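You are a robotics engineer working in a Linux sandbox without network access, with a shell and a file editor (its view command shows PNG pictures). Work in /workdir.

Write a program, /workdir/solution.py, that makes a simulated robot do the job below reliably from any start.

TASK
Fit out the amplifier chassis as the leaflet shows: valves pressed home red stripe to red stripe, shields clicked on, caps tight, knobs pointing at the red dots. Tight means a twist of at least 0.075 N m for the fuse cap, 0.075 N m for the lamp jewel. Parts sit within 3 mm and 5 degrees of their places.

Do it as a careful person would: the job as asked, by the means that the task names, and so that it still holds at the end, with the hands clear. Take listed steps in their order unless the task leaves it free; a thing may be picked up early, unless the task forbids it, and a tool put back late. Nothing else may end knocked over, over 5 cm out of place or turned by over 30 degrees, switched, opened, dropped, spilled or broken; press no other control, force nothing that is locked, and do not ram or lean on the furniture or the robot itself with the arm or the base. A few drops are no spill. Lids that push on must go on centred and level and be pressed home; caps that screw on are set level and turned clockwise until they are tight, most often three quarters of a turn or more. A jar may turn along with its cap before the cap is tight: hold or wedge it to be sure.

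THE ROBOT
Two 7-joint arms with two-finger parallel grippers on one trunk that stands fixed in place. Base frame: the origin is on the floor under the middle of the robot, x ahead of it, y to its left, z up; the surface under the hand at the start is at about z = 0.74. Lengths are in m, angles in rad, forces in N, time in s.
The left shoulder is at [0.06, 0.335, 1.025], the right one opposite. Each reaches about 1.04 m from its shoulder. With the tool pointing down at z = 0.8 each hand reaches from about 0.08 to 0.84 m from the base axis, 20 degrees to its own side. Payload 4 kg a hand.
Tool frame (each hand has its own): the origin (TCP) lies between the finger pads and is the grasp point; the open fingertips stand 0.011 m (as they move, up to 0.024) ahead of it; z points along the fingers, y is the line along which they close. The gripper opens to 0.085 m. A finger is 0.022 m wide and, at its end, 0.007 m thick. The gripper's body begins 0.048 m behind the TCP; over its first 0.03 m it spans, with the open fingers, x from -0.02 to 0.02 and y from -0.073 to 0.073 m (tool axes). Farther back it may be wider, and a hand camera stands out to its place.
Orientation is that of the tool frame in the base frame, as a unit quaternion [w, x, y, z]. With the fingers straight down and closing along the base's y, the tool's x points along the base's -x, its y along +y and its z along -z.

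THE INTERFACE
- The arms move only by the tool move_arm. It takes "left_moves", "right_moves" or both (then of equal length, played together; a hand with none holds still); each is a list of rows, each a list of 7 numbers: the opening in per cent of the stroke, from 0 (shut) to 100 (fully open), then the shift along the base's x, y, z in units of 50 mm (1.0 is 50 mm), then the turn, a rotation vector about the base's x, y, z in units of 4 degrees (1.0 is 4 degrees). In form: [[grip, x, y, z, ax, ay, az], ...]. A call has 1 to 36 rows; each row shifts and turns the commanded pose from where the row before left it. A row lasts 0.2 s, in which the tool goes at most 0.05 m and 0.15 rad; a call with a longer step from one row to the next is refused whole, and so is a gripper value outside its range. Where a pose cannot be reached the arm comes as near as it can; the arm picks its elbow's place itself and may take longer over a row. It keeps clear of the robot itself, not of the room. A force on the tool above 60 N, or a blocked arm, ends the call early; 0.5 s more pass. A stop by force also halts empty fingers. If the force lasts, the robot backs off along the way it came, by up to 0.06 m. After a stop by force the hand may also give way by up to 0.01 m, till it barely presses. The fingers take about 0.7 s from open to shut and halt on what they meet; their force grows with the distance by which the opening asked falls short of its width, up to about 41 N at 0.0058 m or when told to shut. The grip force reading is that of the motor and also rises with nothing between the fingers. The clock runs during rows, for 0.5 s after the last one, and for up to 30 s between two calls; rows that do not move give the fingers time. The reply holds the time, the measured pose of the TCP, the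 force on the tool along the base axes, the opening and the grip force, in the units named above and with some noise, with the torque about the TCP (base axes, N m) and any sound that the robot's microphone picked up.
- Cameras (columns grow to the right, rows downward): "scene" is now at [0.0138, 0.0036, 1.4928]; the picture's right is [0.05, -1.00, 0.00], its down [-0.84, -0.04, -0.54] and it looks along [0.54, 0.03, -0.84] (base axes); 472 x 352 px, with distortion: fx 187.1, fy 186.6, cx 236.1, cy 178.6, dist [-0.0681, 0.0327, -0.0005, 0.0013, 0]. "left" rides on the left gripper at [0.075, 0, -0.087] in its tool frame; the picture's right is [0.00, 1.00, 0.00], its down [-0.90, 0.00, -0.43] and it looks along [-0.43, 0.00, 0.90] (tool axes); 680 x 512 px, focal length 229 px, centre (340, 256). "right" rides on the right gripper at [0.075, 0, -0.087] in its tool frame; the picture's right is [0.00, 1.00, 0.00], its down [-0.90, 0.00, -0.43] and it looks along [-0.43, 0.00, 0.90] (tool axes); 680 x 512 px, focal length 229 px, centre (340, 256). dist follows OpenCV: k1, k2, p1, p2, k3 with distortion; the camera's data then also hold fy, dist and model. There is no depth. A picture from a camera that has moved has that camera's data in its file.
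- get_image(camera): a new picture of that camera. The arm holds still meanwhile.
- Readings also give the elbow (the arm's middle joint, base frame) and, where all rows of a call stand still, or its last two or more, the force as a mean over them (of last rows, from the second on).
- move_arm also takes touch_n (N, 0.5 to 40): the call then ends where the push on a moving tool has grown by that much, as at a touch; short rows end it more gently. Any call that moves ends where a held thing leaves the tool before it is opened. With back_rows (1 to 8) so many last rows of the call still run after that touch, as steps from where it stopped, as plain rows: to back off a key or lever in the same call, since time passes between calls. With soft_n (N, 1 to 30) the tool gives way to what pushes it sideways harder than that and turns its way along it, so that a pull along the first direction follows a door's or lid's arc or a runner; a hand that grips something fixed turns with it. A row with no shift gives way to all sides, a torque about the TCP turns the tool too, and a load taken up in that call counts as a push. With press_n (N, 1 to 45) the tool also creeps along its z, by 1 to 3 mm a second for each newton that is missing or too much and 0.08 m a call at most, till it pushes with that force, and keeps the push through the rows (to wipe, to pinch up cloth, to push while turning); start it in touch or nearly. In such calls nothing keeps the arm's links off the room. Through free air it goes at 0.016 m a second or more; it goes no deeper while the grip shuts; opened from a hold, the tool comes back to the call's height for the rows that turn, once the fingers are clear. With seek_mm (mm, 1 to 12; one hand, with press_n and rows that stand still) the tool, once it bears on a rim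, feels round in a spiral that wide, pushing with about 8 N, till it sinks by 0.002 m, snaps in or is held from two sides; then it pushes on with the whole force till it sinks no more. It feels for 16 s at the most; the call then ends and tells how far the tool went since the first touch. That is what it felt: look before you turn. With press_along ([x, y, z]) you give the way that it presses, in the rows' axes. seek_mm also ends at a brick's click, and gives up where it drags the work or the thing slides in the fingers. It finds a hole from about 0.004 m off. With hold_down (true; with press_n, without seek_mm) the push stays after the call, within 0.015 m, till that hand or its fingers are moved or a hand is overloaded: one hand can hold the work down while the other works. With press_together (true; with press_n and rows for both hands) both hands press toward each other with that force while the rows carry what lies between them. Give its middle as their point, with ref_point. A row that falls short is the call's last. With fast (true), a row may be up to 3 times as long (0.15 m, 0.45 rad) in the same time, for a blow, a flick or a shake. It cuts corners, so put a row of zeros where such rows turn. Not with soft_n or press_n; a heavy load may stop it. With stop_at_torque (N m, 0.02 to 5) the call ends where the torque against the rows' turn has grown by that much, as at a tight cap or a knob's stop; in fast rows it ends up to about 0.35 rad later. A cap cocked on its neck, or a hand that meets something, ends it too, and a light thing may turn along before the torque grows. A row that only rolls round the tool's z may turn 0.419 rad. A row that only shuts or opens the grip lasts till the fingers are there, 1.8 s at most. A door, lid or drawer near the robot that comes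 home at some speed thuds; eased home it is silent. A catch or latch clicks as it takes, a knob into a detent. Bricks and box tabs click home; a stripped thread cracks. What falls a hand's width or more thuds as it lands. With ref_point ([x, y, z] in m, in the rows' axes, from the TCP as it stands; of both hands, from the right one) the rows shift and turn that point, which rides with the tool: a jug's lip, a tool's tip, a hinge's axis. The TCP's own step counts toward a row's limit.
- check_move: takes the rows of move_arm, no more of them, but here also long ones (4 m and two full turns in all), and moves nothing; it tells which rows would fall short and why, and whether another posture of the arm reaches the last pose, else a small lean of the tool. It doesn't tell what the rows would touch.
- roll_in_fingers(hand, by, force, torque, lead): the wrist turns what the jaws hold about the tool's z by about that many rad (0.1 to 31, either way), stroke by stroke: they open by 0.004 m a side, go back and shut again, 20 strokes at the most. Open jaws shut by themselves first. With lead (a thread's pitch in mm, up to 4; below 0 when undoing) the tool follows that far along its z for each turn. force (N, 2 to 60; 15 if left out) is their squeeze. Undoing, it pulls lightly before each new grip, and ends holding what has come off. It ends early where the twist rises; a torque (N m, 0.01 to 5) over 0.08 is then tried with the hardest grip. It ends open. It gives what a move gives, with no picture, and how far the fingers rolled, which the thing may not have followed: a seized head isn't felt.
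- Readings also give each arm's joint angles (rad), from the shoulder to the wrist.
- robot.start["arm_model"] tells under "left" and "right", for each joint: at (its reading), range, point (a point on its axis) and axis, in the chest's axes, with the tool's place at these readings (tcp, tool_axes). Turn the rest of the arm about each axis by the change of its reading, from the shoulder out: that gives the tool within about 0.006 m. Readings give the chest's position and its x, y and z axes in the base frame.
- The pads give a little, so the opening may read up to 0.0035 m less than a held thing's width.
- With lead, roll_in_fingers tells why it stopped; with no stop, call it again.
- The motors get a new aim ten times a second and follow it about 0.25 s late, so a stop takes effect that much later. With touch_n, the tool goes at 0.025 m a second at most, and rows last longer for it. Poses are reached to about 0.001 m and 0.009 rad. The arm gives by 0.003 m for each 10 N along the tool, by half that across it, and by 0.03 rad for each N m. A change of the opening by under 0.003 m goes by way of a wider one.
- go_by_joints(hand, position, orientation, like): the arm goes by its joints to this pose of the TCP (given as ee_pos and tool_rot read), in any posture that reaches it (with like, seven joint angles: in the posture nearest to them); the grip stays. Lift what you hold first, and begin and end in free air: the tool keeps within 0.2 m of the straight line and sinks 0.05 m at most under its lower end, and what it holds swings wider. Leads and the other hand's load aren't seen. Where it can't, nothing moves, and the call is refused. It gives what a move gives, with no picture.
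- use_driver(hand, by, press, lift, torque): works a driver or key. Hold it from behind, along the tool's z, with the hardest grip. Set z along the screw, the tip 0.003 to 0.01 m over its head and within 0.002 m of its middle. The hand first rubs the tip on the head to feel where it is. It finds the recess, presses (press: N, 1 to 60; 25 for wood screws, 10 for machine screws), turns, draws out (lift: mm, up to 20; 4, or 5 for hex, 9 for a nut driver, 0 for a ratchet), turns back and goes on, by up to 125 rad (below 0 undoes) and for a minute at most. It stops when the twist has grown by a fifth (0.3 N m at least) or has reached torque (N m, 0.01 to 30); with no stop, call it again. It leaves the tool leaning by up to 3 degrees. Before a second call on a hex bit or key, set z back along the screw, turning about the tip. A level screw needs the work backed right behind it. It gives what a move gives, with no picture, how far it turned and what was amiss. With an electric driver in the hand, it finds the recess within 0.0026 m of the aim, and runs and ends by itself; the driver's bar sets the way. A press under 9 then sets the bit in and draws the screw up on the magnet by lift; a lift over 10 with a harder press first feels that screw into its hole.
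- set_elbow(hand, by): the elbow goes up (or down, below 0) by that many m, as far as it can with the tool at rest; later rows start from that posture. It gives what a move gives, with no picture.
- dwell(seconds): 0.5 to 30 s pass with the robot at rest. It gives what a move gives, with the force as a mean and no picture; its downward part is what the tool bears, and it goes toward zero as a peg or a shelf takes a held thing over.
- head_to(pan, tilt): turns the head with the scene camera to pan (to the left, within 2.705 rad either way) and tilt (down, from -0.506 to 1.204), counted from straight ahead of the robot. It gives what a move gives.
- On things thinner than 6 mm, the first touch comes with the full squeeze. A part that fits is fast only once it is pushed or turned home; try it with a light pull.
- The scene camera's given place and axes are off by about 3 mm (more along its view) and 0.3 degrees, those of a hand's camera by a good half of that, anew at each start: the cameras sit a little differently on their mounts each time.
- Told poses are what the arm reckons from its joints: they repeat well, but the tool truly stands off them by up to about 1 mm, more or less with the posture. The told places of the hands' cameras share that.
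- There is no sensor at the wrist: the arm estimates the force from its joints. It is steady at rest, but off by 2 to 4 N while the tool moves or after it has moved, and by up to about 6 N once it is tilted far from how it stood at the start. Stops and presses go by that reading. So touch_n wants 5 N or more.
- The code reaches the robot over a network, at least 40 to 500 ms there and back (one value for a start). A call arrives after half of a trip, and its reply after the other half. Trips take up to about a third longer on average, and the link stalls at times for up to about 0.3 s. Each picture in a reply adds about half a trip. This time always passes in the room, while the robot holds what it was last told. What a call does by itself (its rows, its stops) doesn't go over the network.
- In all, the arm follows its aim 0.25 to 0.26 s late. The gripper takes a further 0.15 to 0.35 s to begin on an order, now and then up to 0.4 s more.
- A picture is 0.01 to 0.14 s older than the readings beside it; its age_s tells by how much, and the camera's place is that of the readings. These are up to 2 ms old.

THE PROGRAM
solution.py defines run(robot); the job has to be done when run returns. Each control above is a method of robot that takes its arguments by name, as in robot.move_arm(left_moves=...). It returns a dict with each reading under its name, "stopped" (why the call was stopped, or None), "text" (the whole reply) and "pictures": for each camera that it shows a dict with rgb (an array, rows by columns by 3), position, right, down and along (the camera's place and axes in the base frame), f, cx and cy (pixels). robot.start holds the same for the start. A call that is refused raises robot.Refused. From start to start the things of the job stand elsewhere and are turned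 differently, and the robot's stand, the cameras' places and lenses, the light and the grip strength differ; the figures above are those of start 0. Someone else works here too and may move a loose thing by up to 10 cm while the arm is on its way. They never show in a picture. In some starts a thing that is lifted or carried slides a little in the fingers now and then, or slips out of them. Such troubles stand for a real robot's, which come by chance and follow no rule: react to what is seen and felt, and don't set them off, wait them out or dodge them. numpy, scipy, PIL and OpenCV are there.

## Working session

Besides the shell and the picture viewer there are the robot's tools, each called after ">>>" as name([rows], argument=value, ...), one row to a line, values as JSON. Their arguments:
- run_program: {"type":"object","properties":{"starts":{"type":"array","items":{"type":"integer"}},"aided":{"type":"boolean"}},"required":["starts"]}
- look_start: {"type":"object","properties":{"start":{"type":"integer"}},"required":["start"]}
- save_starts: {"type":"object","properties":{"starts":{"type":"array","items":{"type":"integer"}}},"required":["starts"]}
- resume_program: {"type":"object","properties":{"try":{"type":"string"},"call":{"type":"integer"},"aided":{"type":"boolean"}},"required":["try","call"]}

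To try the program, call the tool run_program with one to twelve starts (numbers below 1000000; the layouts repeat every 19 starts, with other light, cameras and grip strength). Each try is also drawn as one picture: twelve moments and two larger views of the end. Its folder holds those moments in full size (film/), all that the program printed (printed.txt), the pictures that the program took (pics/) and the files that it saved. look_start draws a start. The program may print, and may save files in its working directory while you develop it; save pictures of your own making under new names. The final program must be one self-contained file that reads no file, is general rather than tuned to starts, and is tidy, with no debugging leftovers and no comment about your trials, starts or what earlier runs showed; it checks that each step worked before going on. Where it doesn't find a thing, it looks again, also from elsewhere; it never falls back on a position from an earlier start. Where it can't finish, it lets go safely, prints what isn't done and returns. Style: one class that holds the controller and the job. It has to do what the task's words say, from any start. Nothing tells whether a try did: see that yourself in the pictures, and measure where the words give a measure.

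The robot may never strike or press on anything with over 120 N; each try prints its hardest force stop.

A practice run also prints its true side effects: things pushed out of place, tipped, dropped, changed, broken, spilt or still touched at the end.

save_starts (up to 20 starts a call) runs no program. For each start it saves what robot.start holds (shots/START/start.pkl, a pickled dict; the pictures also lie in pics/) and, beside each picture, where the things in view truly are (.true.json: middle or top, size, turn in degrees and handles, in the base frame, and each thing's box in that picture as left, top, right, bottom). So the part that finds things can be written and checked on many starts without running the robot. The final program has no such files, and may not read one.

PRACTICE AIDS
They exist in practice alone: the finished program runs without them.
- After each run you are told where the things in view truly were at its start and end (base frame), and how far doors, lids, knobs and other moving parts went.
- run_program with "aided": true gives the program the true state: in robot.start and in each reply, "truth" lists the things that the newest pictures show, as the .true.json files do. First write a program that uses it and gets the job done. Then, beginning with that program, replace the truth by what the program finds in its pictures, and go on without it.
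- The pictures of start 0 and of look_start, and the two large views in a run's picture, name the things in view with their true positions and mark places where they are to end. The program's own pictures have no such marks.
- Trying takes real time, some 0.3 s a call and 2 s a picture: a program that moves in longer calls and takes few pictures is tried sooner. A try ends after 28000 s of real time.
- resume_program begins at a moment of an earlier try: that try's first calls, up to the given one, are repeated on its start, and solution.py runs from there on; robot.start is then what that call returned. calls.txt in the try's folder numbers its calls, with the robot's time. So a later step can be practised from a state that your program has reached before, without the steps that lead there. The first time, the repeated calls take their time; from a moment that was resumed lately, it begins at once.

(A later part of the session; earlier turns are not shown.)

>>> run_program(starts=[108,200,242,109,110,111,112,113,114])

```text
start 108: the program ran to its end; ended at 1496 s after 882 calls; force stops 0; side effects: none; picture: runs/028_start108/film.png
truly, at the start (base frame, m): fuse middle [0.379, 0.263, 0.76], turned -89.0 degrees; pilot bulb middle [0.509, 0.311, 0.745], turned 100.0 degrees; fuse cap middle [0.395, -0.149, 0.749], turned -39.0 degrees; lamp jewel middle [0.373, -0.079, 0.751], turned 160.0 degrees; small valve middle [0.497, 0.213, 0.782], turned -124.0 degrees; small valve middle [0.504, 0.339, 0.75], turned -125.0 degrees; small valve middle [0.439, 0.212, 0.782], turned -69.0 degrees; valve shield middle [0.639, -0.246, 0.773], turned -86.0 degrees; valve shield middle [0.572, -0.259, 0.773], turned -43.0 degrees; valve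 shield middle [0.553, -0.195, 0.773], turned 88.0 degrees; power valve middle [0.685, 0.27, 0.781], turned 99.0 degrees; power valve middle [0.555, 0.215, 0.787], turned -144.0 degrees; rectifier valve middle [0.496, 0.265, 0.794], turned -64.0 degrees; amplifier knob middle [0.399, -0.204, 0.748], turned -99.0 degrees; amplifier knob middle [0.411, -0.253, 0.748], turned -139.0 degrees; amplifier knob middle [0.485, -0.22, 0.748], turned -46.0 degrees
truly, at the end (base frame, m): fuse cap middle [0.457, -0.122, 0.823], turned -17.0 degrees; lamp jewel middle [0.457, -0.072, 0.818], turned -25.0 degrees; valve shield middle [0.515, 0.035, 0.83], turned -176.0 degrees; valve shield middle [0.515, 0.08, 0.83], turned -61.0 degrees; valve shield middle [0.515, 0.125, 0.83], turned -131.0 degrees; power valve middle [0.516, -0.018, 0.838], turned -89.0 degrees; power valve middle [0.516, -0.068, 0.838], turned -91.0 degrees; rectifier valve middle [0.515, -0.123, 0.845], turned -91.0 degrees; amplifier knob middle [0.457, 0.072, 0.807], turned -90.0 degrees; amplifier knob middle [0.457, 0.026, 0.807], turned -91.0 degrees; amplifier knob middle [0.457, -0.02, 0.807], turned -89.0 degrees; amplifier knob middle [0.457, 0.118, 0.807], turned -90.0 degrees; tuning button middle [0.377, -0.568, 0.744], turned -75.0 degrees; machine head middle [0.423, -0.628, 0.746], turned -82.0 degrees; machine head middle [0.423, -0.699, 0.746], turned -100.0 degrees; tuning button middle [0.376, -0.506, 0.744], turned -90.0 degrees
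all parts are fitted

start 200: the program ran to its end; ended at 1572 s after 917 calls; force stops 0; side effects: none; picture: runs/028_start200/film.png
truly, at the start (base frame, m): fuse middle [0.425, 0.266, 0.76], turned -90.0 degrees; pilot bulb middle [0.37, -0.126, 0.753], turned -5.0 degrees; fuse cap middle [0.405, -0.141, 0.749], turned 2.0 degrees; lamp jewel middle [0.344, 0.092, 0.751], turned 53.0 degrees; small valve middle [0.542, 0.214, 0.782], turned -125.0 degrees; small valve middle [0.45, 0.313, 0.769], turned 72.0 degrees; small valve middle [0.411, 0.136, 0.75], turned -4.0 degrees; valve shield middle [0.66, -0.237, 0.773], turned -91.0 degrees; valve shield middle [0.707, -0.26, 0.773], turned -81.0 degrees; valve shield middle [0.583, -0.222, 0.773], turned -103.0 degrees; power valve middle [0.606, 0.324, 0.781], turned 153.0 degrees; power valve middle [0.6, 0.214, 0.787], turned -145.0 degrees; rectifier valve middle [0.542, 0.266, 0.794], turned -65.0 degrees; amplifier knob middle [0.473, -0.23, 0.748], turned -121.0 degrees; amplifier knob middle [0.522, -0.306, 0.748], turned 138.0 degrees; amplifier knob middle [0.426, -0.25, 0.748], turned -118.0 degrees
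truly, at the end (base frame, m): fuse cap middle [0.457, -0.122, 0.823], turned -102.0 degrees; lamp jewel middle [0.457, -0.072, 0.818], turned -4.0 degrees; valve shield middle [0.515, 0.125, 0.83], turned 99.0 degrees; valve shield middle [0.515, 0.08, 0.83], turned -100.0 degrees; valve shield middle [0.515, 0.035, 0.83], turned 48.0 degrees; power valve middle [0.515, -0.068, 0.838], turned -90.0 degrees; power valve middle [0.516, -0.019, 0.838], turned -90.0 degrees; rectifier valve middle [0.516, -0.122, 0.845], turned -90.0 degrees; amplifier knob middle [0.457, -0.02, 0.807], turned -90.0 degrees; amplifier knob middle [0.457, 0.026, 0.807], turned -89.0 degrees; amplifier knob middle [0.457, 0.118, 0.807], turned -89.0 degrees; amplifier knob middle [0.457, 0.072, 0.807], turned -90.0 degrees; tuning button middle [0.377, -0.568, 0.744], turned -75.0 degrees; machine head middle [0.423, -0.628, 0.746], turned -82.0 degrees; machine head middle [0.423, -0.699, 0.746], turned -100.0 degrees; tuning button middle [0.376, -0.506, 0.744], turned -90.0 degrees
all parts are fitted

start 242: the program ran to its end; ended at 1762 s after 853 calls; force stops 0; side effects: none; picture: runs/028_start242/film.png
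truly, at the start (base frame, m): fuse middle [0.425, 0.366, 0.76], turned -90.0 degrees; pilot bulb middle [0.38, 0.144, 0.753], turned -18.0 degrees; fuse cap middle [0.375, -0.184, 0.749], turned 169.0 degrees; lamp jewel middle [0.575, -0.165, 0.751], turned 116.0 degrees; small valve middle [0.542, 0.314, 0.782], turned -125.0 degrees; small valve middle [0.487, 0.407, 0.769], turned -13.0 degrees; small valve middle [0.484, 0.314, 0.782], turned -70.0 degrees; valve shield middle [0.706, -0.166, 0.773], turned 174.0 degrees; valve shield middle [0.63, -0.182, 0.773], turned 113.0 degrees; valve shield middle [0.614, -0.09, 0.773], turned -105.0 degrees; power valve middle [0.717, 0.366, 0.781], turned -44.0 degrees; power valve middle [0.644, 0.356, 0.781], turned 100.0 degrees; rectifier valve middle [0.541, 0.429, 0.773], turned -144.0 degrees; amplifier knob middle [0.487, -0.083, 0.748], turned -163.0 degrees; amplifier knob middle [0.517, -0.157, 0.748], turned 156.0 degrees; amplifier knob middle [0.394, -0.048, 0.748], turned -169.0 degrees
truly, at the end (base frame, m): fuse cap middle [0.457, -0.022, 0.823], turned -89.0 degrees; lamp jewel middle [0.457, 0.028, 0.818], turned -17.0 degrees; small valve middle [0.515, 0.135, 0.83], turned -89.0 degrees; valve shield middle [0.515, 0.18, 0.83], turned 144.0 degrees; valve shield middle [0.515, 0.225, 0.83], turned 62.0 degrees; valve shield middle [0.515, 0.135, 0.83], turned 46.0 degrees; power valve middle [0.515, 0.082, 0.838], turned -90.0 degrees; power valve middle [0.515, 0.032, 0.838], turned -91.0 degrees; rectifier valve middle [0.517, -0.022, 0.845], turned -89.0 degrees; amplifier knob middle [0.457, 0.126, 0.807], turned -89.0 degrees; amplifier knob middle [0.457, 0.218, 0.807], turned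 -89.0 degrees; amplifier knob middle [0.457, 0.08, 0.807], turned -90.0 degrees; amplifier knob middle [0.457, 0.172, 0.807], turned -90.0 degrees; black power lead middle [0.365, 0.583, 0.743]; machine head middle [0.423, -0.599, 0.746], turned -100.0 degrees; blue patch lead middle [0.45, 0.589, 0.743]
all parts are fitted

start 109: the program ran to its end; ended at 1532 s after 972 calls; force stops 0; side effects: none; picture: runs/028_start109/film.png
truly, at the start (base frame, m): fuse middle [0.425, 0.366, 0.76], turned -90.0 degrees; pilot bulb middle [0.38, 0.144, 0.753], turned -18.0 degrees; fuse cap middle [0.375, -0.184, 0.749], turned 169.0 degrees; lamp jewel middle [0.575, -0.165, 0.751], turned 116.0 degrees; small valve middle [0.542, 0.314, 0.782], turned -125.0 degrees; small valve middle [0.487, 0.407, 0.769], turned -13.0 degrees; small valve middle [0.484, 0.314, 0.782], turned -70.0 degrees; valve shield middle [0.706, -0.166, 0.773], turned 174.0 degrees; valve shield middle [0.63, -0.182, 0.773], turned 113.0 degrees; valve shield middle [0.614, -0.09, 0.773], turned -105.0 degrees; power valve middle [0.717, 0.366, 0.781], turned -44.0 degrees; power valve middle [0.644, 0.356, 0.781], turned 100.0 degrees; rectifier valve middle [0.541, 0.429, 0.773], turned -144.0 degrees; amplifier knob middle [0.487, -0.083, 0.748], turned -163.0 degrees; amplifier knob middle [0.517, -0.157, 0.748], turned 156.0 degrees; amplifier knob middle [0.394, -0.048, 0.748], turned -169.0 degrees
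truly, at the end (base frame, m): fuse cap middle [0.457, -0.022, 0.823], turned -27.0 degrees; lamp jewel middle [0.457, 0.028, 0.818], turned -93.0 degrees; small valve middle [0.515, 0.135, 0.83], turned -89.0 degrees; valve shield middle [0.515, 0.18, 0.83], turned -166.0 degrees; valve shield middle [0.515, 0.135, 0.83], turned -148.0 degrees; valve shield middle [0.515, 0.225, 0.83], turned 178.0 degrees; power valve middle [0.515, 0.032, 0.838], turned -90.0 degrees; power valve middle [0.515, 0.082, 0.838], turned -90.0 degrees; rectifier valve middle [0.516, -0.022, 0.845], turned -94.0 degrees; amplifier knob middle [0.457, 0.126, 0.807], turned -90.0 degrees; amplifier knob middle [0.457, 0.172, 0.807], turned -91.0 degrees; amplifier knob middle [0.457, 0.08, 0.807], turned -91.0 degrees; amplifier knob middle [0.457, 0.218, 0.807], turned -91.0 degrees; black power lead middle [0.365, 0.583, 0.743]; machine head middle [0.423, -0.599, 0.746], turned -100.0 degrees; blue patch lead middle [0.45, 0.589, 0.743]
all parts are fitted

start 110: the program ran to its end; ended at 1188 s after 779 calls; force stops 0; side effects: none; picture: runs/028_start110/film.png
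truly, at the start (base frame, m): fuse middle [0.358, 0.266, 0.76], turned -91.0 degrees; pilot bulb middle [0.338, 0.315, 0.753], turned -45.0 degrees; fuse cap middle [0.294, -0.08, 0.749], turned -167.0 degrees; lamp jewel middle [0.278, -0.235, 0.751], turned -51.0 degrees; small valve middle [0.475, 0.213, 0.782], turned -126.0 degrees; small valve middle [0.409, 0.302, 0.769], turned -68.0 degrees; small valve middle [0.417, 0.214, 0.782], turned -71.0 degrees; valve shield middle [0.509, -0.26, 0.773], turned -108.0 degrees; valve shield middle [0.611, -0.258, 0.773], turned 47.0 degrees; valve shield middle [0.513, -0.202, 0.773], turned -76.0 degrees; power valve middle [0.68, 0.305, 0.781], turned -2.0 degrees; power valve middle [0.533, 0.212, 0.787], turned -146.0 degrees; rectifier valve middle [0.475, 0.265, 0.794], turned -66.0 degrees; amplifier knob middle [0.456, -0.221, 0.748], turned -73.0 degrees; amplifier knob middle [0.41, -0.186, 0.748], turned -166.0 degrees; amplifier knob middle [0.286, -0.137, 0.748], turned 152.0 degrees
truly, at the end (base frame, m): fuse cap middle [0.407, -0.122, 0.823], turned -16.0 degrees; lamp jewel middle [0.407, -0.072, 0.818], turned -21.0 degrees; valve shield middle [0.465, 0.08, 0.83], turned 72.0 degrees; valve shield middle [0.465, 0.035, 0.83], turned 137.0 degrees; valve shield middle [0.465, 0.125, 0.83], turned 4.0 degrees; power valve middle [0.465, -0.018, 0.838], turned -90.0 degrees; power valve middle [0.466, -0.068, 0.838], turned -92.0 degrees; rectifier valve middle [0.465, -0.122, 0.845], turned -90.0 degrees; amplifier knob middle [0.407, 0.072, 0.807], turned -89.0 degrees; amplifier knob middle [0.407, -0.02, 0.807], turned -90.0 degrees; amplifier knob middle [0.407, 0.026, 0.807], turned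 -90.0 degrees; amplifier knob middle [0.407, 0.118, 0.807], turned -90.0 degrees; machine head middle [0.373, -0.628, 0.746], turned -82.0 degrees; tuning button middle [0.327, -0.567, 0.744], turned -75.0 degrees; machine head middle [0.373, -0.699, 0.746], turned -100.0 degrees; tuning button middle [0.326, -0.506, 0.744], turned -90.0 degrees
all parts are fitted

start 111: the program ran to its end; ended at 1334 s after 850 calls; force stops 0; side effects: none; picture: runs/028_start111/film.png
truly, at the start (base frame, m): fuse middle [0.394, 0.363, 0.76], turned -90.0 degrees; pilot bulb middle [0.323, 0.316, 0.753], turned 125.0 degrees; fuse cap middle [0.383, 0.049, 0.749], turned 53.0 degrees; lamp jewel middle [0.335, -0.247, 0.751], turned -91.0 degrees; small valve middle [0.511, 0.311, 0.782], turned -125.0 degrees; small valve middle [0.453, 0.363, 0.782], turned -30.0 degrees; small valve middle [0.453, 0.311, 0.782], turned -70.0 degrees; valve shield middle [0.62, -0.093, 0.773], turned -91.0 degrees; valve shield middle [0.606, -0.15, 0.773], turned 21.0 degrees; valve shield middle [0.54, -0.091, 0.773], turned -85.0 degrees; power valve middle [0.639, 0.354, 0.781], turned -125.0 degrees; power valve middle [0.569, 0.312, 0.787], turned -145.0 degrees; rectifier valve middle [0.49, 0.464, 0.757], turned -13.0 degrees; amplifier knob middle [0.557, -0.166, 0.748], turned 114.0 degrees; amplifier knob middle [0.384, -0.199, 0.748], turned -55.0 degrees; amplifier knob middle [0.348, -0.064, 0.748], turned -141.0 degrees
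truly, at the end (base frame, m): fuse cap middle [0.457, -0.022, 0.823], turned 117.0 degrees; lamp jewel middle [0.457, 0.028, 0.818], turned -174.0 degrees; small valve middle [0.515, 0.18, 0.83], turned -91.0 degrees; small valve middle [0.515, 0.135, 0.83], turned -91.0 degrees; valve shield middle [0.515, 0.18, 0.83], turned 80.0 degrees; valve shield middle [0.515, 0.135, 0.83], turned 133.0 degrees; valve shield middle [0.515, 0.225, 0.83], turned -155.0 degrees; power valve middle [0.515, 0.082, 0.838], turned -89.0 degrees; power valve middle [0.515, 0.032, 0.838], turned -91.0 degrees; rectifier valve middle [0.515, -0.022, 0.845], turned -89.0 degrees; amplifier knob middle [0.457, 0.08, 0.807], turned -89.0 degrees; amplifier knob middle [0.457, 0.218, 0.807], turned -89.0 degrees; amplifier knob middle [0.457, 0.172, 0.807], turned -90.0 degrees; amplifier knob middle [0.457, 0.126, 0.807], turned -91.0 degrees; black power lead middle [0.365, 0.583, 0.743]; machine head middle [0.423, -0.599, 0.746], turned -100.0 degrees
all parts are fitted

start 112: the program ran to its end; ended at 1416 s after 838 calls; force stops 0; side effects: none; picture: runs/028_start112/film.png
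truly, at the start (base frame, m): fuse middle [0.525, 0.266, 0.76], turned -90.0 degrees; pilot bulb middle [0.518, 0.178, 0.753], turned 67.0 degrees; fuse cap middle [0.519, -0.182, 0.749], turned 70.0 degrees; lamp jewel middle [0.715, -0.314, 0.751], turned 96.0 degrees; small valve middle [0.642, 0.214, 0.782], turned -125.0 degrees; small valve middle [0.613, 0.328, 0.769], turned -47.0 degrees; small valve middle [0.55, 0.172, 0.776], turned -170.0 degrees; valve shield middle [0.709, -0.253, 0.773], turned -89.0 degrees; valve shield middle [0.771, -0.306, 0.773], turned 159.0 degrees; valve shield middle [0.698, -0.207, 0.773], turned -103.0 degrees; power valve middle [0.794, 0.253, 0.781], turned -67.0 degrees; power valve middle [0.7, 0.214, 0.787], turned -145.0 degrees; rectifier valve middle [0.642, 0.266, 0.794], turned -65.0 degrees; amplifier knob middle [0.629, -0.212, 0.748], turned -58.0 degrees; amplifier knob middle [0.565, -0.247, 0.748], turned 5.0 degrees; amplifier knob middle [0.614, -0.271, 0.748], turned -80.0 degrees
truly, at the end (base frame, m): fuse cap middle [0.557, -0.122, 0.823], turned -93.0 degrees; lamp jewel middle [0.557, -0.072, 0.818], turned -140.0 degrees; valve shield middle [0.615, 0.08, 0.83], turned 161.0 degrees; valve shield middle [0.615, 0.125, 0.83], turned 88.0 degrees; valve shield middle [0.615, 0.035, 0.83], turned 158.0 degrees; power valve middle [0.616, -0.068, 0.838], turned -89.0 degrees; power valve middle [0.616, -0.018, 0.838], turned -91.0 degrees; rectifier valve middle [0.615, -0.122, 0.845], turned -90.0 degrees; amplifier knob middle [0.557, 0.118, 0.807], turned -89.0 degrees; amplifier knob middle [0.557, 0.026, 0.807], turned -91.0 degrees; amplifier knob middle [0.557, 0.072, 0.807], turned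 -90.0 degrees; amplifier knob middle [0.557, -0.02, 0.807], turned -90.0 degrees; tuning button middle [0.477, -0.567, 0.744], turned -75.0 degrees; tuning button middle [0.476, -0.506, 0.744], turned -90.0 degrees; machine head middle [0.523, -0.628, 0.746], turned -82.0 degrees; black power lead middle [0.465, 0.483, 0.743]
all parts are fitted

start 113: the program ran to its end; ended at 1648 s after 895 calls; force stops 0; side effects: none; picture: runs/028_start113/film.png
truly, at the start (base frame, m): fuse middle [0.57, 0.218, 0.76], turned -88.0 degrees; pilot bulb middle [0.55, -0.134, 0.753], turned 70.0 degrees; fuse cap middle [0.51, -0.226, 0.749], turned -95.0 degrees; lamp jewel middle [0.545, -0.167, 0.751], turned -179.0 degrees; small valve middle [0.689, 0.171, 0.782], turned -123.0 degrees; small valve middle [0.629, 0.22, 0.782], turned -28.0 degrees; small valve middle [0.631, 0.168, 0.782], turned -68.0 degrees; valve shield middle [0.834, -0.326, 0.773], turned -177.0 degrees; valve shield middle [0.782, -0.325, 0.773], turned 80.0 degrees; valve shield middle [0.738, -0.272, 0.773], turned 100.0 degrees; power valve middle [0.814, 0.277, 0.781], turned 23.0 degrees; power valve middle [0.747, 0.173, 0.787], turned -143.0 degrees; rectifier valve middle [0.686, 0.223, 0.794], turned -63.0 degrees; amplifier knob middle [0.649, -0.292, 0.748], turned -28.0 degrees; amplifier knob middle [0.729, -0.336, 0.748], turned 89.0 degrees; amplifier knob middle [0.613, -0.244, 0.748], turned -31.0 degrees
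truly, at the end (base frame, m): fuse cap middle [0.607, -0.172, 0.823], turned 17.0 degrees; lamp jewel middle [0.607, -0.122, 0.818], turned -148.0 degrees; valve shield middle [0.665, 0.03, 0.83], turned 72.0 degrees; valve shield middle [0.665, 0.075, 0.83], turned 100.0 degrees; valve shield middle [0.665, -0.015, 0.83], turned 169.0 degrees; power valve middle [0.665, -0.068, 0.838], turned -88.0 degrees; power valve middle [0.667, -0.118, 0.839], turned -90.0 degrees; rectifier valve middle [0.667, -0.173, 0.846], turned -89.0 degrees; amplifier knob middle [0.607, -0.07, 0.807], turned -91.0 degrees; amplifier knob middle [0.607, -0.024, 0.807], turned -90.0 degrees; amplifier knob middle [0.607, 0.022, 0.807], turned -90.0 degrees; amplifier knob middle [0.607, 0.068, 0.807], turned -91.0 degrees; tuning button middle [0.527, -0.618, 0.744], turned -75.0 degrees; tuning button middle [0.526, -0.556, 0.744], turned -90.0 degrees; tuning button middle [0.527, -0.495, 0.744], turned -102.0 degrees; machine head middle [0.573, -0.678, 0.746], turned -82.0 degrees
all parts are fitted

start 114: the program ran to its end; ended at 1287 s after 806 calls; force stops 0; side effects: none; picture: runs/028_start114/film.png
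truly, at the start (base frame, m): fuse middle [0.36, 0.288, 0.76], turned -96.0 degrees; pilot bulb middle [0.331, 0.006, 0.753], turned -172.0 degrees; fuse cap middle [0.329, -0.244, 0.749], turned -155.0 degrees; lamp jewel middle [0.388, -0.133, 0.751], turned 12.0 degrees; small valve middle [0.47, 0.223, 0.782], turned -131.0 degrees; small valve middle [0.419, 0.282, 0.782], turned -36.0 degrees; small valve middle [0.413, 0.23, 0.782], turned -76.0 degrees; valve shield middle [0.728, -0.267, 0.773], turned -94.0 degrees; valve shield middle [0.617, -0.303, 0.773], turned 28.0 degrees; valve shield middle [0.612, -0.248, 0.773], turned 105.0 degrees; power valve middle [0.649, 0.306, 0.781], turned -165.0 degrees; power valve middle [0.528, 0.217, 0.787], turned -151.0 degrees; rectifier valve middle [0.476, 0.275, 0.794], turned -71.0 degrees; amplifier knob middle [0.49, -0.204, 0.748], turned -55.0 degrees; amplifier knob middle [0.534, -0.195, 0.748], turned -132.0 degrees; amplifier knob middle [0.422, -0.249, 0.748], turned -169.0 degrees
truly, at the end (base frame, m): fuse cap middle [0.457, -0.122, 0.823], turned 124.0 degrees; lamp jewel middle [0.457, -0.072, 0.818], turned -21.0 degrees; valve shield middle [0.515, 0.125, 0.83], turned 176.0 degrees; valve shield middle [0.515, 0.08, 0.83], turned -111.0 degrees; valve shield middle [0.515, 0.035, 0.83], turned -56.0 degrees; power valve middle [0.515, -0.018, 0.838], turned -89.0 degrees; power valve middle [0.515, -0.068, 0.838], turned -91.0 degrees; rectifier valve middle [0.515, -0.122, 0.845], turned -90.0 degrees; amplifier knob middle [0.457, 0.026, 0.807], turned -90.0 degrees; amplifier knob middle [0.457, -0.02, 0.807], turned -90.0 degrees; amplifier knob middle [0.457, 0.072, 0.807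], turned -88.0 degrees; amplifier knob middle [0.457, 0.118, 0.807], turned -90.0 degrees; tuning button middle [0.377, -0.567, 0.744], turned -75.0 degrees; machine head middle [0.423, -0.628, 0.746], turned -82.0 degrees; machine head middle [0.423, -0.699, 0.746], turned -100.0 degrees; tuning button middle [0.376, -0.506, 0.744], turned -90.0 degrees
all parts are fitted
```

```bash
cd /workdir; grep -E '!!|SLIP|noway|short |REFUSED|push|missed|Trace' runs/028_*/log.txt | grep -vE 'fitted|  check' | cut -c10-170; echo; awk '/seen .* rectifier/{f=1} f{print} /seen .* knob/{if(f)exit}' runs/028_start109/log.txt | cut -c1-220 | head -70
```

```text
start108/log.txt:206#141 push left [ 17 311 -29] [-17.5  -0.   86.9] [-71.9   3.9   0. ]
start109/log.txt:726#419 !! shield: stopped in row 1 (left hand): the held thing left the tool; the commanded pose is now the measured one
start109/log.txt:867#512 !! shield: the shield is not there
start109/log.txt:885#526 !! shield: the shield is not there
start109/log.txt:1476#932 !! knob: the knob seems to have been moved
start110/log.txt:136#124   noway right [-124 -131  102] [  0. -25.   0.] -> [-61 315  39] [  0. -25.   0.] no route [454.5   0.1]
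start111/log.txt:1175#746 !! knob: the knob is not there
start112/log.txt:1162#670 !! knob: the knob is not there
start113/log.txt:7#7   noway left [-20   0  90] [ 0.  0. -0.] -> [-20 -70  90] [0. 0. 0.] route [70.2  0.1]
start113/log.txt:7#9   noway left [-20   0  90] [ 0.  0. -0.] -> [-20   0  90] [25.  0.  0.] route [ 0.6 25. ]
start113/log.txt:1224#663 !! rectifier: stopped in row 4 (left hand): the arm was blocked; the commanded pose is now the measured one
start113/log.txt:1225#665   noway left [  -4 -116   88] [-15.6 -10.5 310. ] -> [  -3 -117  111] [-16.8 -10.9 -57.1] route [23.4  1.4]
start113/log.txt:1225#665 !! rectifier: no way there
start200/log.txt:739#411 push left [-86 180 -28] [-17.5   0.  -44.1] [-50.1 -51.7   0. ]
start242/log.txt:1518#716 !! knob: the knob is not plain to see
start242/log.txt:1624#776 !! knob: the knob seems to have been moved

1254#777 seen left rectifier@[ 27 329 -23] tilt 51 tr 1.12 mark 155.2 sg 1.74 was 1.16
1254#777 grasp left slant 20 insert 3.58 [-31.1  -4.5 -96.7]
1260#781   glimpse 1.00 rectifier@[ 27 329 -23] tilt 51 tr 1.19 mark 155.2
1266#785   shut 34.70 24.30 off [-0.1  0.   0.3] F [-0.3, -0.4, 1.4]
1268#786 on left insert 2.59 [ 17.3  10.  -60. ]
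1276#789   load rectifier@[  -1 -123   76] tilt 0 tr 1.19 mark 179.8 turned -7.54 sg 2.69
1276#789   hover rectifier@[  -1 -123   76] tilt 0 tr 1.19 mark 179.8 marks 3 [-0.1  0.2  0. ]
1280#792   touch [ 0.4 -0.4  8.2] False [0.1, 0.1, -1.3]
1280#793   > move_arm {'press_n': 25}  ['heard: snap']
1282#793   upright [ 0.2 -1.1]
1283#794   press [ 0.5 -1.4  0.1] True [-2.9, 1.1, 20.9]
1300#804 check rectifier@[   1 -121   48] tilt 0 tr 0.85 mark 178.0 sg 0.52 off [1.  0.6 0. ] other 0.04 [ 1.2  0.5 -0.6] 0.22 True
1314#816 seen left knob@[ -73 -247  -48] tilt 0 tr 0.88 mark 88.3 sg 0.38 was 1.03
```

```bash
cd /workdir; for s in 108 200 242 109 110 111 112 113 114; do echo $s $(grep -E 'check (power|rect)' runs/028_start$s/log.txt | sed -E 's/.*check ([a-z]).*@\[ *(-?[0-9]+) +(-?[0-9]+).* mark ([-0-9.]+) sg ([0-9.]+).*/\1 y\3 m\4 s\5;/'); done; ls runs | cut -c1-3 | uniq | tr '\n' ' '; grep -hE 'check (power|rect).*merr' runs/01[4-8]_*/log.txt | sed -E 's/.*check ([a-z]).*merr ([-0-9.]+) sg ([0-9.]+).*/\1\2/' | tr '\n' ' '
```

```text
108 p y-68 m179.9 s0.49; p y-18 m-178.9 s0.68; r y-122 m179.9 s0.53;
200 p y-69 m-179.4 s0.43; p y-19 m-178.7 s0.62; r y-122 m-179.3 s0.59;
242 p y-68 m-179.8 s0.48; p y-18 m-179.6 s0.57; r y-122 m-178.5 s0.57;
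109 p y-18 m-177.8 s0.62; p y-17 m-176.9 s0.48; p y-18 m179.7 s0.69; p y-67 m-179.1 s0.64; r y-121 m178.0 s0.52;
110 p y-68 m178.9 s0.53; p y-19 m179.9 s0.70; r y-122 m-179.8 s0.42;
111 p y-69 m178.8 s0.45; p y-18 m-179.2 s0.56; r y-121 m179.7 s0.49;
112 p y-18 m179.4 s0.53; p y-68 m-179.3 s0.62; r y-122 m-179.8 s0.47;
113 p y-69 m179.8 s0.45; p y-69 m-179.9 s0.54; p y-20 m-178.3 s0.74; r y-123 m-179.3 s0.51; r y-123 m-178.0 s0.47;
114 p y-69 m179.3 s0.43; p y-18 m-171.3 s0.77; p y-18 m-171.9 s0.49; p y-17 m-178.2 s0.69; r y-122 m-179.1 s0.51;
002 003 004 005 006 007 008 009 010 011 012 013 014 015 016 017 018 019 020 021 022 023 024 028 1531#967 check power valve@[  1 -68  42] tilt 1 tr 0.84 mark 178.6 |err [-0.6 -0.4  0.6] ttilt 1 merr -1.4 off [ 1.1 -1.   0.6] lean gain 0.04 1595#1003 check power valve@[  2 -19  42] tilt 0 tr 0.89 mark 179.6 |err [0.3 0.3 0.8] ttilt 1 merr -0.4 off [ 2.  -0.8  0.8] lean gain 0.00 1610#1014 check power valve@[  2 -18  42] tilt 3 tr 0.92 mark 179.0 |err [-0.1  1.1  0.7] ttilt 1 merr -1.0 off [ 3.  -1.5  0.6] lean gain 0.14 1634#1032 check power valve@[ -1 -18  43] tilt 0 tr 0.81 mark 176.7 |err [-1.3  0.1  1.7] ttilt 1 merr -5.3 off [-0.6  0.   1.7] lean gain 0.01 1646#1041 check power valve@[  0 -16  41] tilt 2 tr 0.75 mark 178.7 |err [-1.1  1.8 -0.9] ttilt 1 merr -3.3 off [-1.7  1.5 -0.9] lean gain 0.06 1712#1078 check rectifier@[   1 -122   48] tilt 0 tr 0.80 mark -176.1 |err [ 0.1  0.1 -0.6] ttilt 0 merr -0.1 off [ 1.   0.  -0.6] lean gain 0.00 1728#1089 check rectifier@[   0 -122   49] tilt 1 tr 0.89 mark -175.6 |err [-0.9 -0.2  0.2] ttilt 0 merr 0.4 off [ 0.6 -0.4  0.2] lean gain 0.05 1760#1109 check rectifier@[   0 -122   49] tilt 1 tr 0.89 mark -178.7 |err [-0.3 -0.2  0.2] ttilt 1 merr 0.3 off [-0.4  0.   0.2] lean gain 0.03 1698#1051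 check power valve@[  0 -20  40] tilt 0 tr 0.78 mark 176.5 |err [-0.2 -0.4 -1.4] ttilt 1 merr -2.5 off [ 0.2 -1.8 -1.4] lean gain 0.04 1719#1064 check power valve@[  1 -19  43] tilt 2 tr 0.91 mark -179.3 |err [0.6 0.3 1.1] ttilt 1 merr 1.7 off [ 2.1 -0.9  1.1] lean gain 0.05 1746#1084 check power valve@[  2 -18  43] tilt 1 tr 0.72 mark 176.9 |err [1.4 0.4 1.1] ttilt 1 merr -3.1 off [0.9 0.2 1.1] lean gain 0.03 1852#1144 check power valve@[  1 -68  42] tilt 0 tr 0.98 mark 164.2 |err [ 0.8 -0.1  0.8] ttilt 0 merr -0.8 off [ 1.1 -0.   0.8] lean gain 0.03 1859#1153 check power valve@[  1 -67  41] tilt 0 tr 0.70 mark 169.6 |err [ 0.8  0.9 -0.8] ttilt 0 merr 4.6 off [ 1.   0.8 -0.8] lean gain 0.01 1880#1171 check power valve@[  1 -69  41] tilt 1 tr 0.72 mark 164.4 |err [ 0.9 -1.4 -0.9] ttilt 1 merr -9.6 off [ 1.5 -1.7 -0.9] lean gain 0.03 1890#1180 check power valve@[  1 -67  41] tilt 1 tr 0.90 mark 175.7 |err [ 0.3  0.9 -0.6] ttilt 1 merr 1.7 off [ 1.5  0.6 -0.6] lean gain 0.09 1919#1199 check power valve@[  1 -68  41] tilt 1 tr 0.88 mark 179.0 |err [ 2.2  0.2 -0.2] ttilt 1 merr 1.0 off [ 0.4  0.4 -0.2] lean gain 0.09 2027#1261 check rectifier@[   2 -122   48] tilt 0 tr 0.95 mark -177.8 |err [ 1.6  0.  -0.9] ttilt 1 merr -2.8 off [ 1.5  0.2 -0.9] lean gain 0.03 p0.8 p-2.5 p-0.9 p-0.6 r1.2 p-2.1 p1.1 r-4.7 r-0.4 p0.3 p1.7 r1.8 p-0.7 p2.0 p-0.0 r1.0 p0.9 p0.2 p0.2 p-0.3 r-2.3 r1.0 p3.2 p2.1 r-0.5 p0.5 p1.3 p1.0 p-0.4 r-0.6 p-0.2 p0.1 r0.1 p0.0 p-0.1 r1.4 p0.4 p-0.1 r-0.4 p0.5 p0.5 r-0.0 p0.6 p-0.1 p-0.1 p0.2 r-0.8 
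```

```bash
cd /workdir; awk '/seen .* rectifier/{f=1} f{print} /seen .* knob/{if(f)exit}' runs/028_start113/log.txt | cut -c1-260 | head -50; sed -n '/shield: stopped/,+12p' runs/028_start109/log.txt | cut -c1-220; grep -B8 'shield: stopped' runs/028_start109/log.txt | cut -c1-220
```

```text
1166#643 seen left rectifier@[ 22 273  -2] tilt 0 tr 1.01 mark -153.0 sg 0.38 was 0.80
1166#643 grasp left slant 20 insert 2.85 [-10.  -17.3 -30. ]
1179#648   glimpse 0.87 rectifier@[ 22 273  -2] tilt 0 tr 1.07 mark -152.9
1186#652   shut 34.80 27.00 off [-0.7  0.9  0.3] F [2.0, 0.6, 2.9]
1189#653 on left insert 2.28 [-17.4 -10.  -60. ]
1196#656   load rectifier@[   0 -123   75] tilt 0 tr 1.07 mark -180.0 turned -3.49 sg 1.85
1196#656   hover rectifier@[   0 -123   75] tilt 0 tr 1.07 mark -180.0 marks 1 [-0.2 -0.3  0. ]
1201#659   touch [ 0.1 -0.8  8.2] False [1.8, -2.1, 2.2]
1203#660   press [ 2.5 -4.1  3.3] False [-0.9, 0.1, 20.4]
1203#661   > move_arm {'press_n': 25, 'seek_mm': 3}  ['the left tool went since the first touch: [-0.0001, -0.0007, -0.002]']
1220#661   seek [ 2.3 -4.7  1.4] False [4.9, 2.3, 10.4]
1222#663   > move_arm {} stopped in row 4 (left hand): the arm was blocked; the commanded pose is now the measured one ['stops so far: 1']
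1224#663 !! rectifier: stopped in row 4 (left hand): the arm was blocked; the commanded pose is now the measured one
1224#663 on left insert 4.78 [-17.4 -10.  -60. ]
1224#665   > move_arm {}  ['stops so far: 1']
1225#665   noway left [  -4 -116   88] [-15.6 -10.5 310. ] -> [  -3 -117  111] [-16.8 -10.9 -57.1] route [23.4  1.4]
1225#665 !! rectifier: no way there
1225#665 on left pass 6.60 
1225#667   > move_arm {}  ['stops so far: 1']
1264#668   > move_arm {}  ['stops so far: 1']
1266#670   > move_arm {}  ['stops so far: 1']
1270#673   > move_arm {}  ['stops so far: 1']
1276#676   > move_arm {}  ['stops so far: 1']
1279#677   in air [-25.  -0.  90.] rectifier@[-205   52   51] tilt 35 tr 0.83 mark -23.9 moved [ 1.5 -5.1  2.5]
1279#677 grasp right slant 65 pass 7.44 [ 28.1  17.6 100.9]
1279#678   > move_arm {}  ['stops so far: 1']
1285#680   > move_arm {}  ['stops so far: 1']
1291#681   glimpse 0.84 rectifier@[-205   52   52] tilt 34 tr 0.91 mark -24.5
1291#682   > move_arm {}  ['stops so far: 1']
1294#683   > move_arm {}  ['stops so far: 1']
1295#684   > move_arm {'touch_n': 8}  ['stops so far: 1']
1297#685   > move_arm {}  ['stops so far: 1']
1299#685   shut 30.70 27.00 off [ 0.1 -0.9 -0.1] F [0.1, -2.0, -1.4]
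1299#686   > move_arm {}  ['stops so far: 1']
1301#687   > move_arm {}  ['stops so far: 1']
1302#689   > move_arm {}  ['stops so far: 1']
1307#689   unwind left [-1.464, 0.564, -1.052, 1.66, 0.511, 1.227, 2.044]
1307#690   > go_by_joints {'position': [np.float64(0.36), np.float64(0.63), np.float64(0.97)], 'orientation': [np.float64(0.0), np.float64(-0.6427876096865394), np.float64(0.766044443118978), np.float64(0.0)], 'like': [-0.8, 0.35, 0, 1.7, 0, 1.1, 1.9]}  ['stop
1310#690   unwound left [-0.948, 0.361, -0.216, 1.681, 0.086, 1.11, 2.454]
1310#690 on right pass 6.60 
1310#692   > move_arm {}  ['stops so far: 1']
1320#694   > move_arm {}  ['stops so far: 1']
1325#695   > move_arm {}  ['stops so far: 1']
1326#698   > move_arm {}  ['stops so far: 1']
1330#701   > move_arm {}  ['stops so far: 1']
1333#702   in air [20.1  0.  90. ] rectifier@[-207   52   51] tilt 44 tr 0.77 mark -41.8 moved [ 0.5  0.4 -2.1]
1333#702 grasp left slant 20 insert 3.53 [ -24.2   -1.8 -102.8]
1333#703   > move_arm {}  ['stops so far: 1']
1336#705   > move_arm {}  ['stops so far: 1']
1345#706   > move_arm {}  ['stops so far: 1']
726#419 !! shield: stopped in row 1 (left hand): the held thing left the tool; the commanded pose is now the measured one
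753#434 seen right shield@[ 115 -281  -23] tilt 0 tr 0.90 sg inf was 0.83
753#434 grasp right slant 0 insert 0.83 [  0.   0. 140.]
759#438   glimpse 0.74 shield@[ 115 -281  -23] tilt 0 tr 0.91
765#442   shut 28.10 24.00 off [-0.1  0.2 -0.3] F [-1.9, 0.3, 3.2]
767#443 on right insert 0.83 [  -0.3    0.1 -120. ]
772#446   hover shield@[ -1  36 108] tilt 0 tr 0.91 marks 3 [-0.  -0.1  0. ]
778#449   touch [ 0.2  0.2 18.5] False [-1.3, 1.1, 1.4]
778#450   > move_arm {'press_n': 12, 'seek_mm': 3} stopped in row 6 (right hand): it sank and bears again, or is held from two sides; the commanded pose is now the measured one ['the right tool went since the first touch
781#450   seek [-0.3  0.3 -0.5] True [-0.6, -0.8, 3.3]
791#460 check shield@[ 0 35 33] tilt 0 tr 0.93 sg inf off [ 0.2 -0.2  0. ] other 0.01 [ 0.4 -0.1  0.1] 0.38 True
803#472 seen right shield@[ 192 -266  -23] tilt 0 tr 0.90 sg inf was 0.95
803#472 grasp right slant 0 insert 1.34 [  0.   0. -60.]
681#388   > move_arm {'press_n': 16}  ['heard: snap']
682#388   press [-0.2 -0.1 -0.2] True [-3.3, 1.0, 16.2]
696#398 check small valve@[ 0 36 33] tilt 0 tr 0.82 mark -178.7 sg 0.93 off [0.4 0.6 0. ] other 0.07 [ 0.3  0.2 -1.4] 0.97 True
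711#410 seen left shield@[  99 -190  -23] tilt 0 tr 1.01 sg inf was 0.94
711#410 grasp left slant 0 insert 0.81 [  0.   0. -60.]
718#414   glimpse 0.77 shield@[  99 -190  -23] tilt 0 tr 1.01
723#417   shut 28.10 23.40 off [ 0.1  0.1 -0.5] F [0.0, 0.5, 1.4]
726#419   > move_arm {} stopped in row 1 (left hand): the held thing left the tool; the commanded pose is now the measured one []
726#419 !! shield: stopped in row 1 (left hand): the held thing left the tool; the commanded pose is now the measured one
```

```bash
cd /workdir; awk -F'[# ]' '$1>=835 && $1<=990' runs/028_start109/log.txt | cut -c1-250; sed -n '416,424p' runs/028_start109/calls.txt; cat dev/q30.py; python dev/q30.py 028
```

```text
842#497 check shield@[ 0 80 33] tilt 0 tr 0.92 sg inf off [0.2 0.  0. ] other 0.01 [ 0.2  0.  -0.3] 0.00 True
867#512 !! shield: the shield is not there
885#526 !! shield: the shield is not there
932#570 survey left 14 [np.int64(218), np.int64(-204)] [ -2 240 -46]
932#570    rectifier[ 27 330 -23]50/1.16 power valve[129 256 -15]0/1.10 power valve[202 266 -15]0/1.04
980#614 survey right 14 [np.int64(218), np.int64(-204)] [ -2 240 -46]
980#614    thumb nut[  39 -350  -51]0/1.16 thumb nut[  95 -350  -51]0/1.13 thumb nut[ -17 -350  -51]0/1.13 thumb nut[ -73 -350  -51]0/1.08 knob[ -28 -183  -48]0/1.03 knob[ -73 -247  -48]0/1.03 shield[  99 -189  -23]0/1.03 knob[   1 -257  -48]0/0.99 k
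989#616   unwind right [-0.215, 0.419, 0.817, 1.71, -0.328, 1.154, 2.871]
416 721.7 s move_arm
417 723.3 s move_arm
418 725.5 s move_arm
419 726.3 s move_arm
420 726.5 s check_move
421 734.3 s move_arm
422 735.5 s move_arm
423 735.7 s check_move
424 739.3 s move_arm
import glob,re,sys,numpy as np
np.set_printoptions(precision=1,suppress=True,linewidth=200)
D={}
for f in sorted(glob.glob(f'/workdir/runs/{sys.argv[1]}_*/log.txt')):
    last=None
    for l in open(f):
        m=re.search(r'  (touch|press|seek) \[([^\]]*)\]',l)
        if m: last=np.array(m[2].split(),float)
        m=re.search(r' check ([a-z ]+)@.* off \[([^\]]*)\]',l)
        if m and last is not None:
            mk=re.search(r'mark (-?[\d.]+)',l); a=(float(mk[1])+90)%180-90 if mk else 0
            D.setdefault(m[1],[]).append([*last[:2],*np.array(m[2].split(),float)[:2],a]); last=None
for k,v in D.items():
    v=np.array(v); print(k,len(v),'tool rms',np.sqrt((v[:,:2]**2).mean(0)),'max',np.hypot(*v[:,:2].T).max().round(1),'check rms',np.sqrt((v[:,2:4]**2).mean(0)),'max',np.hypot(*v[:,2:4].T).max().round(1),'corr',np.corrcoef(v[:,:2].ravel(),v[:,2:4].ravel())[0,1].round(2),'mark',np.sort(v[:,4]) if v[:,4].any() else '')
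bulb 9 tool rms [0.6 0.8] max 1.9 check rms [0.2 0.2] max 0.4 corr 0.27 mark 
fuse 9 tool rms [0.8 0.6] max 1.4 check rms [0.6 0.4] max 1.6 corr 0.04 mark 
jewel 9 tool rms [0.4 0.5] max 0.8 check rms [0.4 0.4] max 0.8 corr -0.36 mark 
fuse cap 9 tool rms [0.7 0.6] max 1.6 check rms [0.3 0.2] max 0.6 corr -0.32 mark 
small valve 27 tool rms [0.5 0.5] max 1.2 check rms [0.6 0.4] max 1.6 corr 0.32 mark [-4.2 -1.7 -1.4 -1.  -1.  -0.9 -0.4 -0.4 -0.4 -0.3 -0.2 -0.1 -0.1  0.   0.1  0.1  0.1  0.4  0.4  0.5  0.7  0.8  0.9  1.   1.3  1.7  1.7]
shield 27 tool rms [0.6 0.7] max 1.6 check rms [0.3 0.3] max 1.0 corr -0.19 mark 
power valve 18 tool rms [1.4 0.8] max 2.9 check rms [1.4 0.6] max 2.9 corr 0.66 mark [-1.2 -1.1 -0.7 -0.6 -0.2 -0.1 -0.1  0.2  0.4  0.6  0.7  0.8  0.9  1.1  1.3  1.7  2.2  8.7]
rectifier 9 tool rms [1.2 0.9] max 3.1 check rms [1.4 0.5] max 3.4 corr 0.51 mark [-2.  -0.3 -0.1  0.2  0.2  0.7  0.7  0.9  1.5]
knob 36 tool rms [0.7 0.5] max 1.7 check rms [0.3 0.3] max 0.7 corr -0.39 mark [-1.5 -1.4 -1.  -0.9 -0.9 -0.9 -0.8 -0.7 -0.6 -0.6 -0.5 -0.5 -0.5 -0.5 -0.4 -0.2 -0.2 -0.2  0.   0.   0.1  0.2  0.3  0.3  0.3  0.3  0.6  0.7  0.7  0.7  0.8  0.8  1.   1.   1.   1.1]
```

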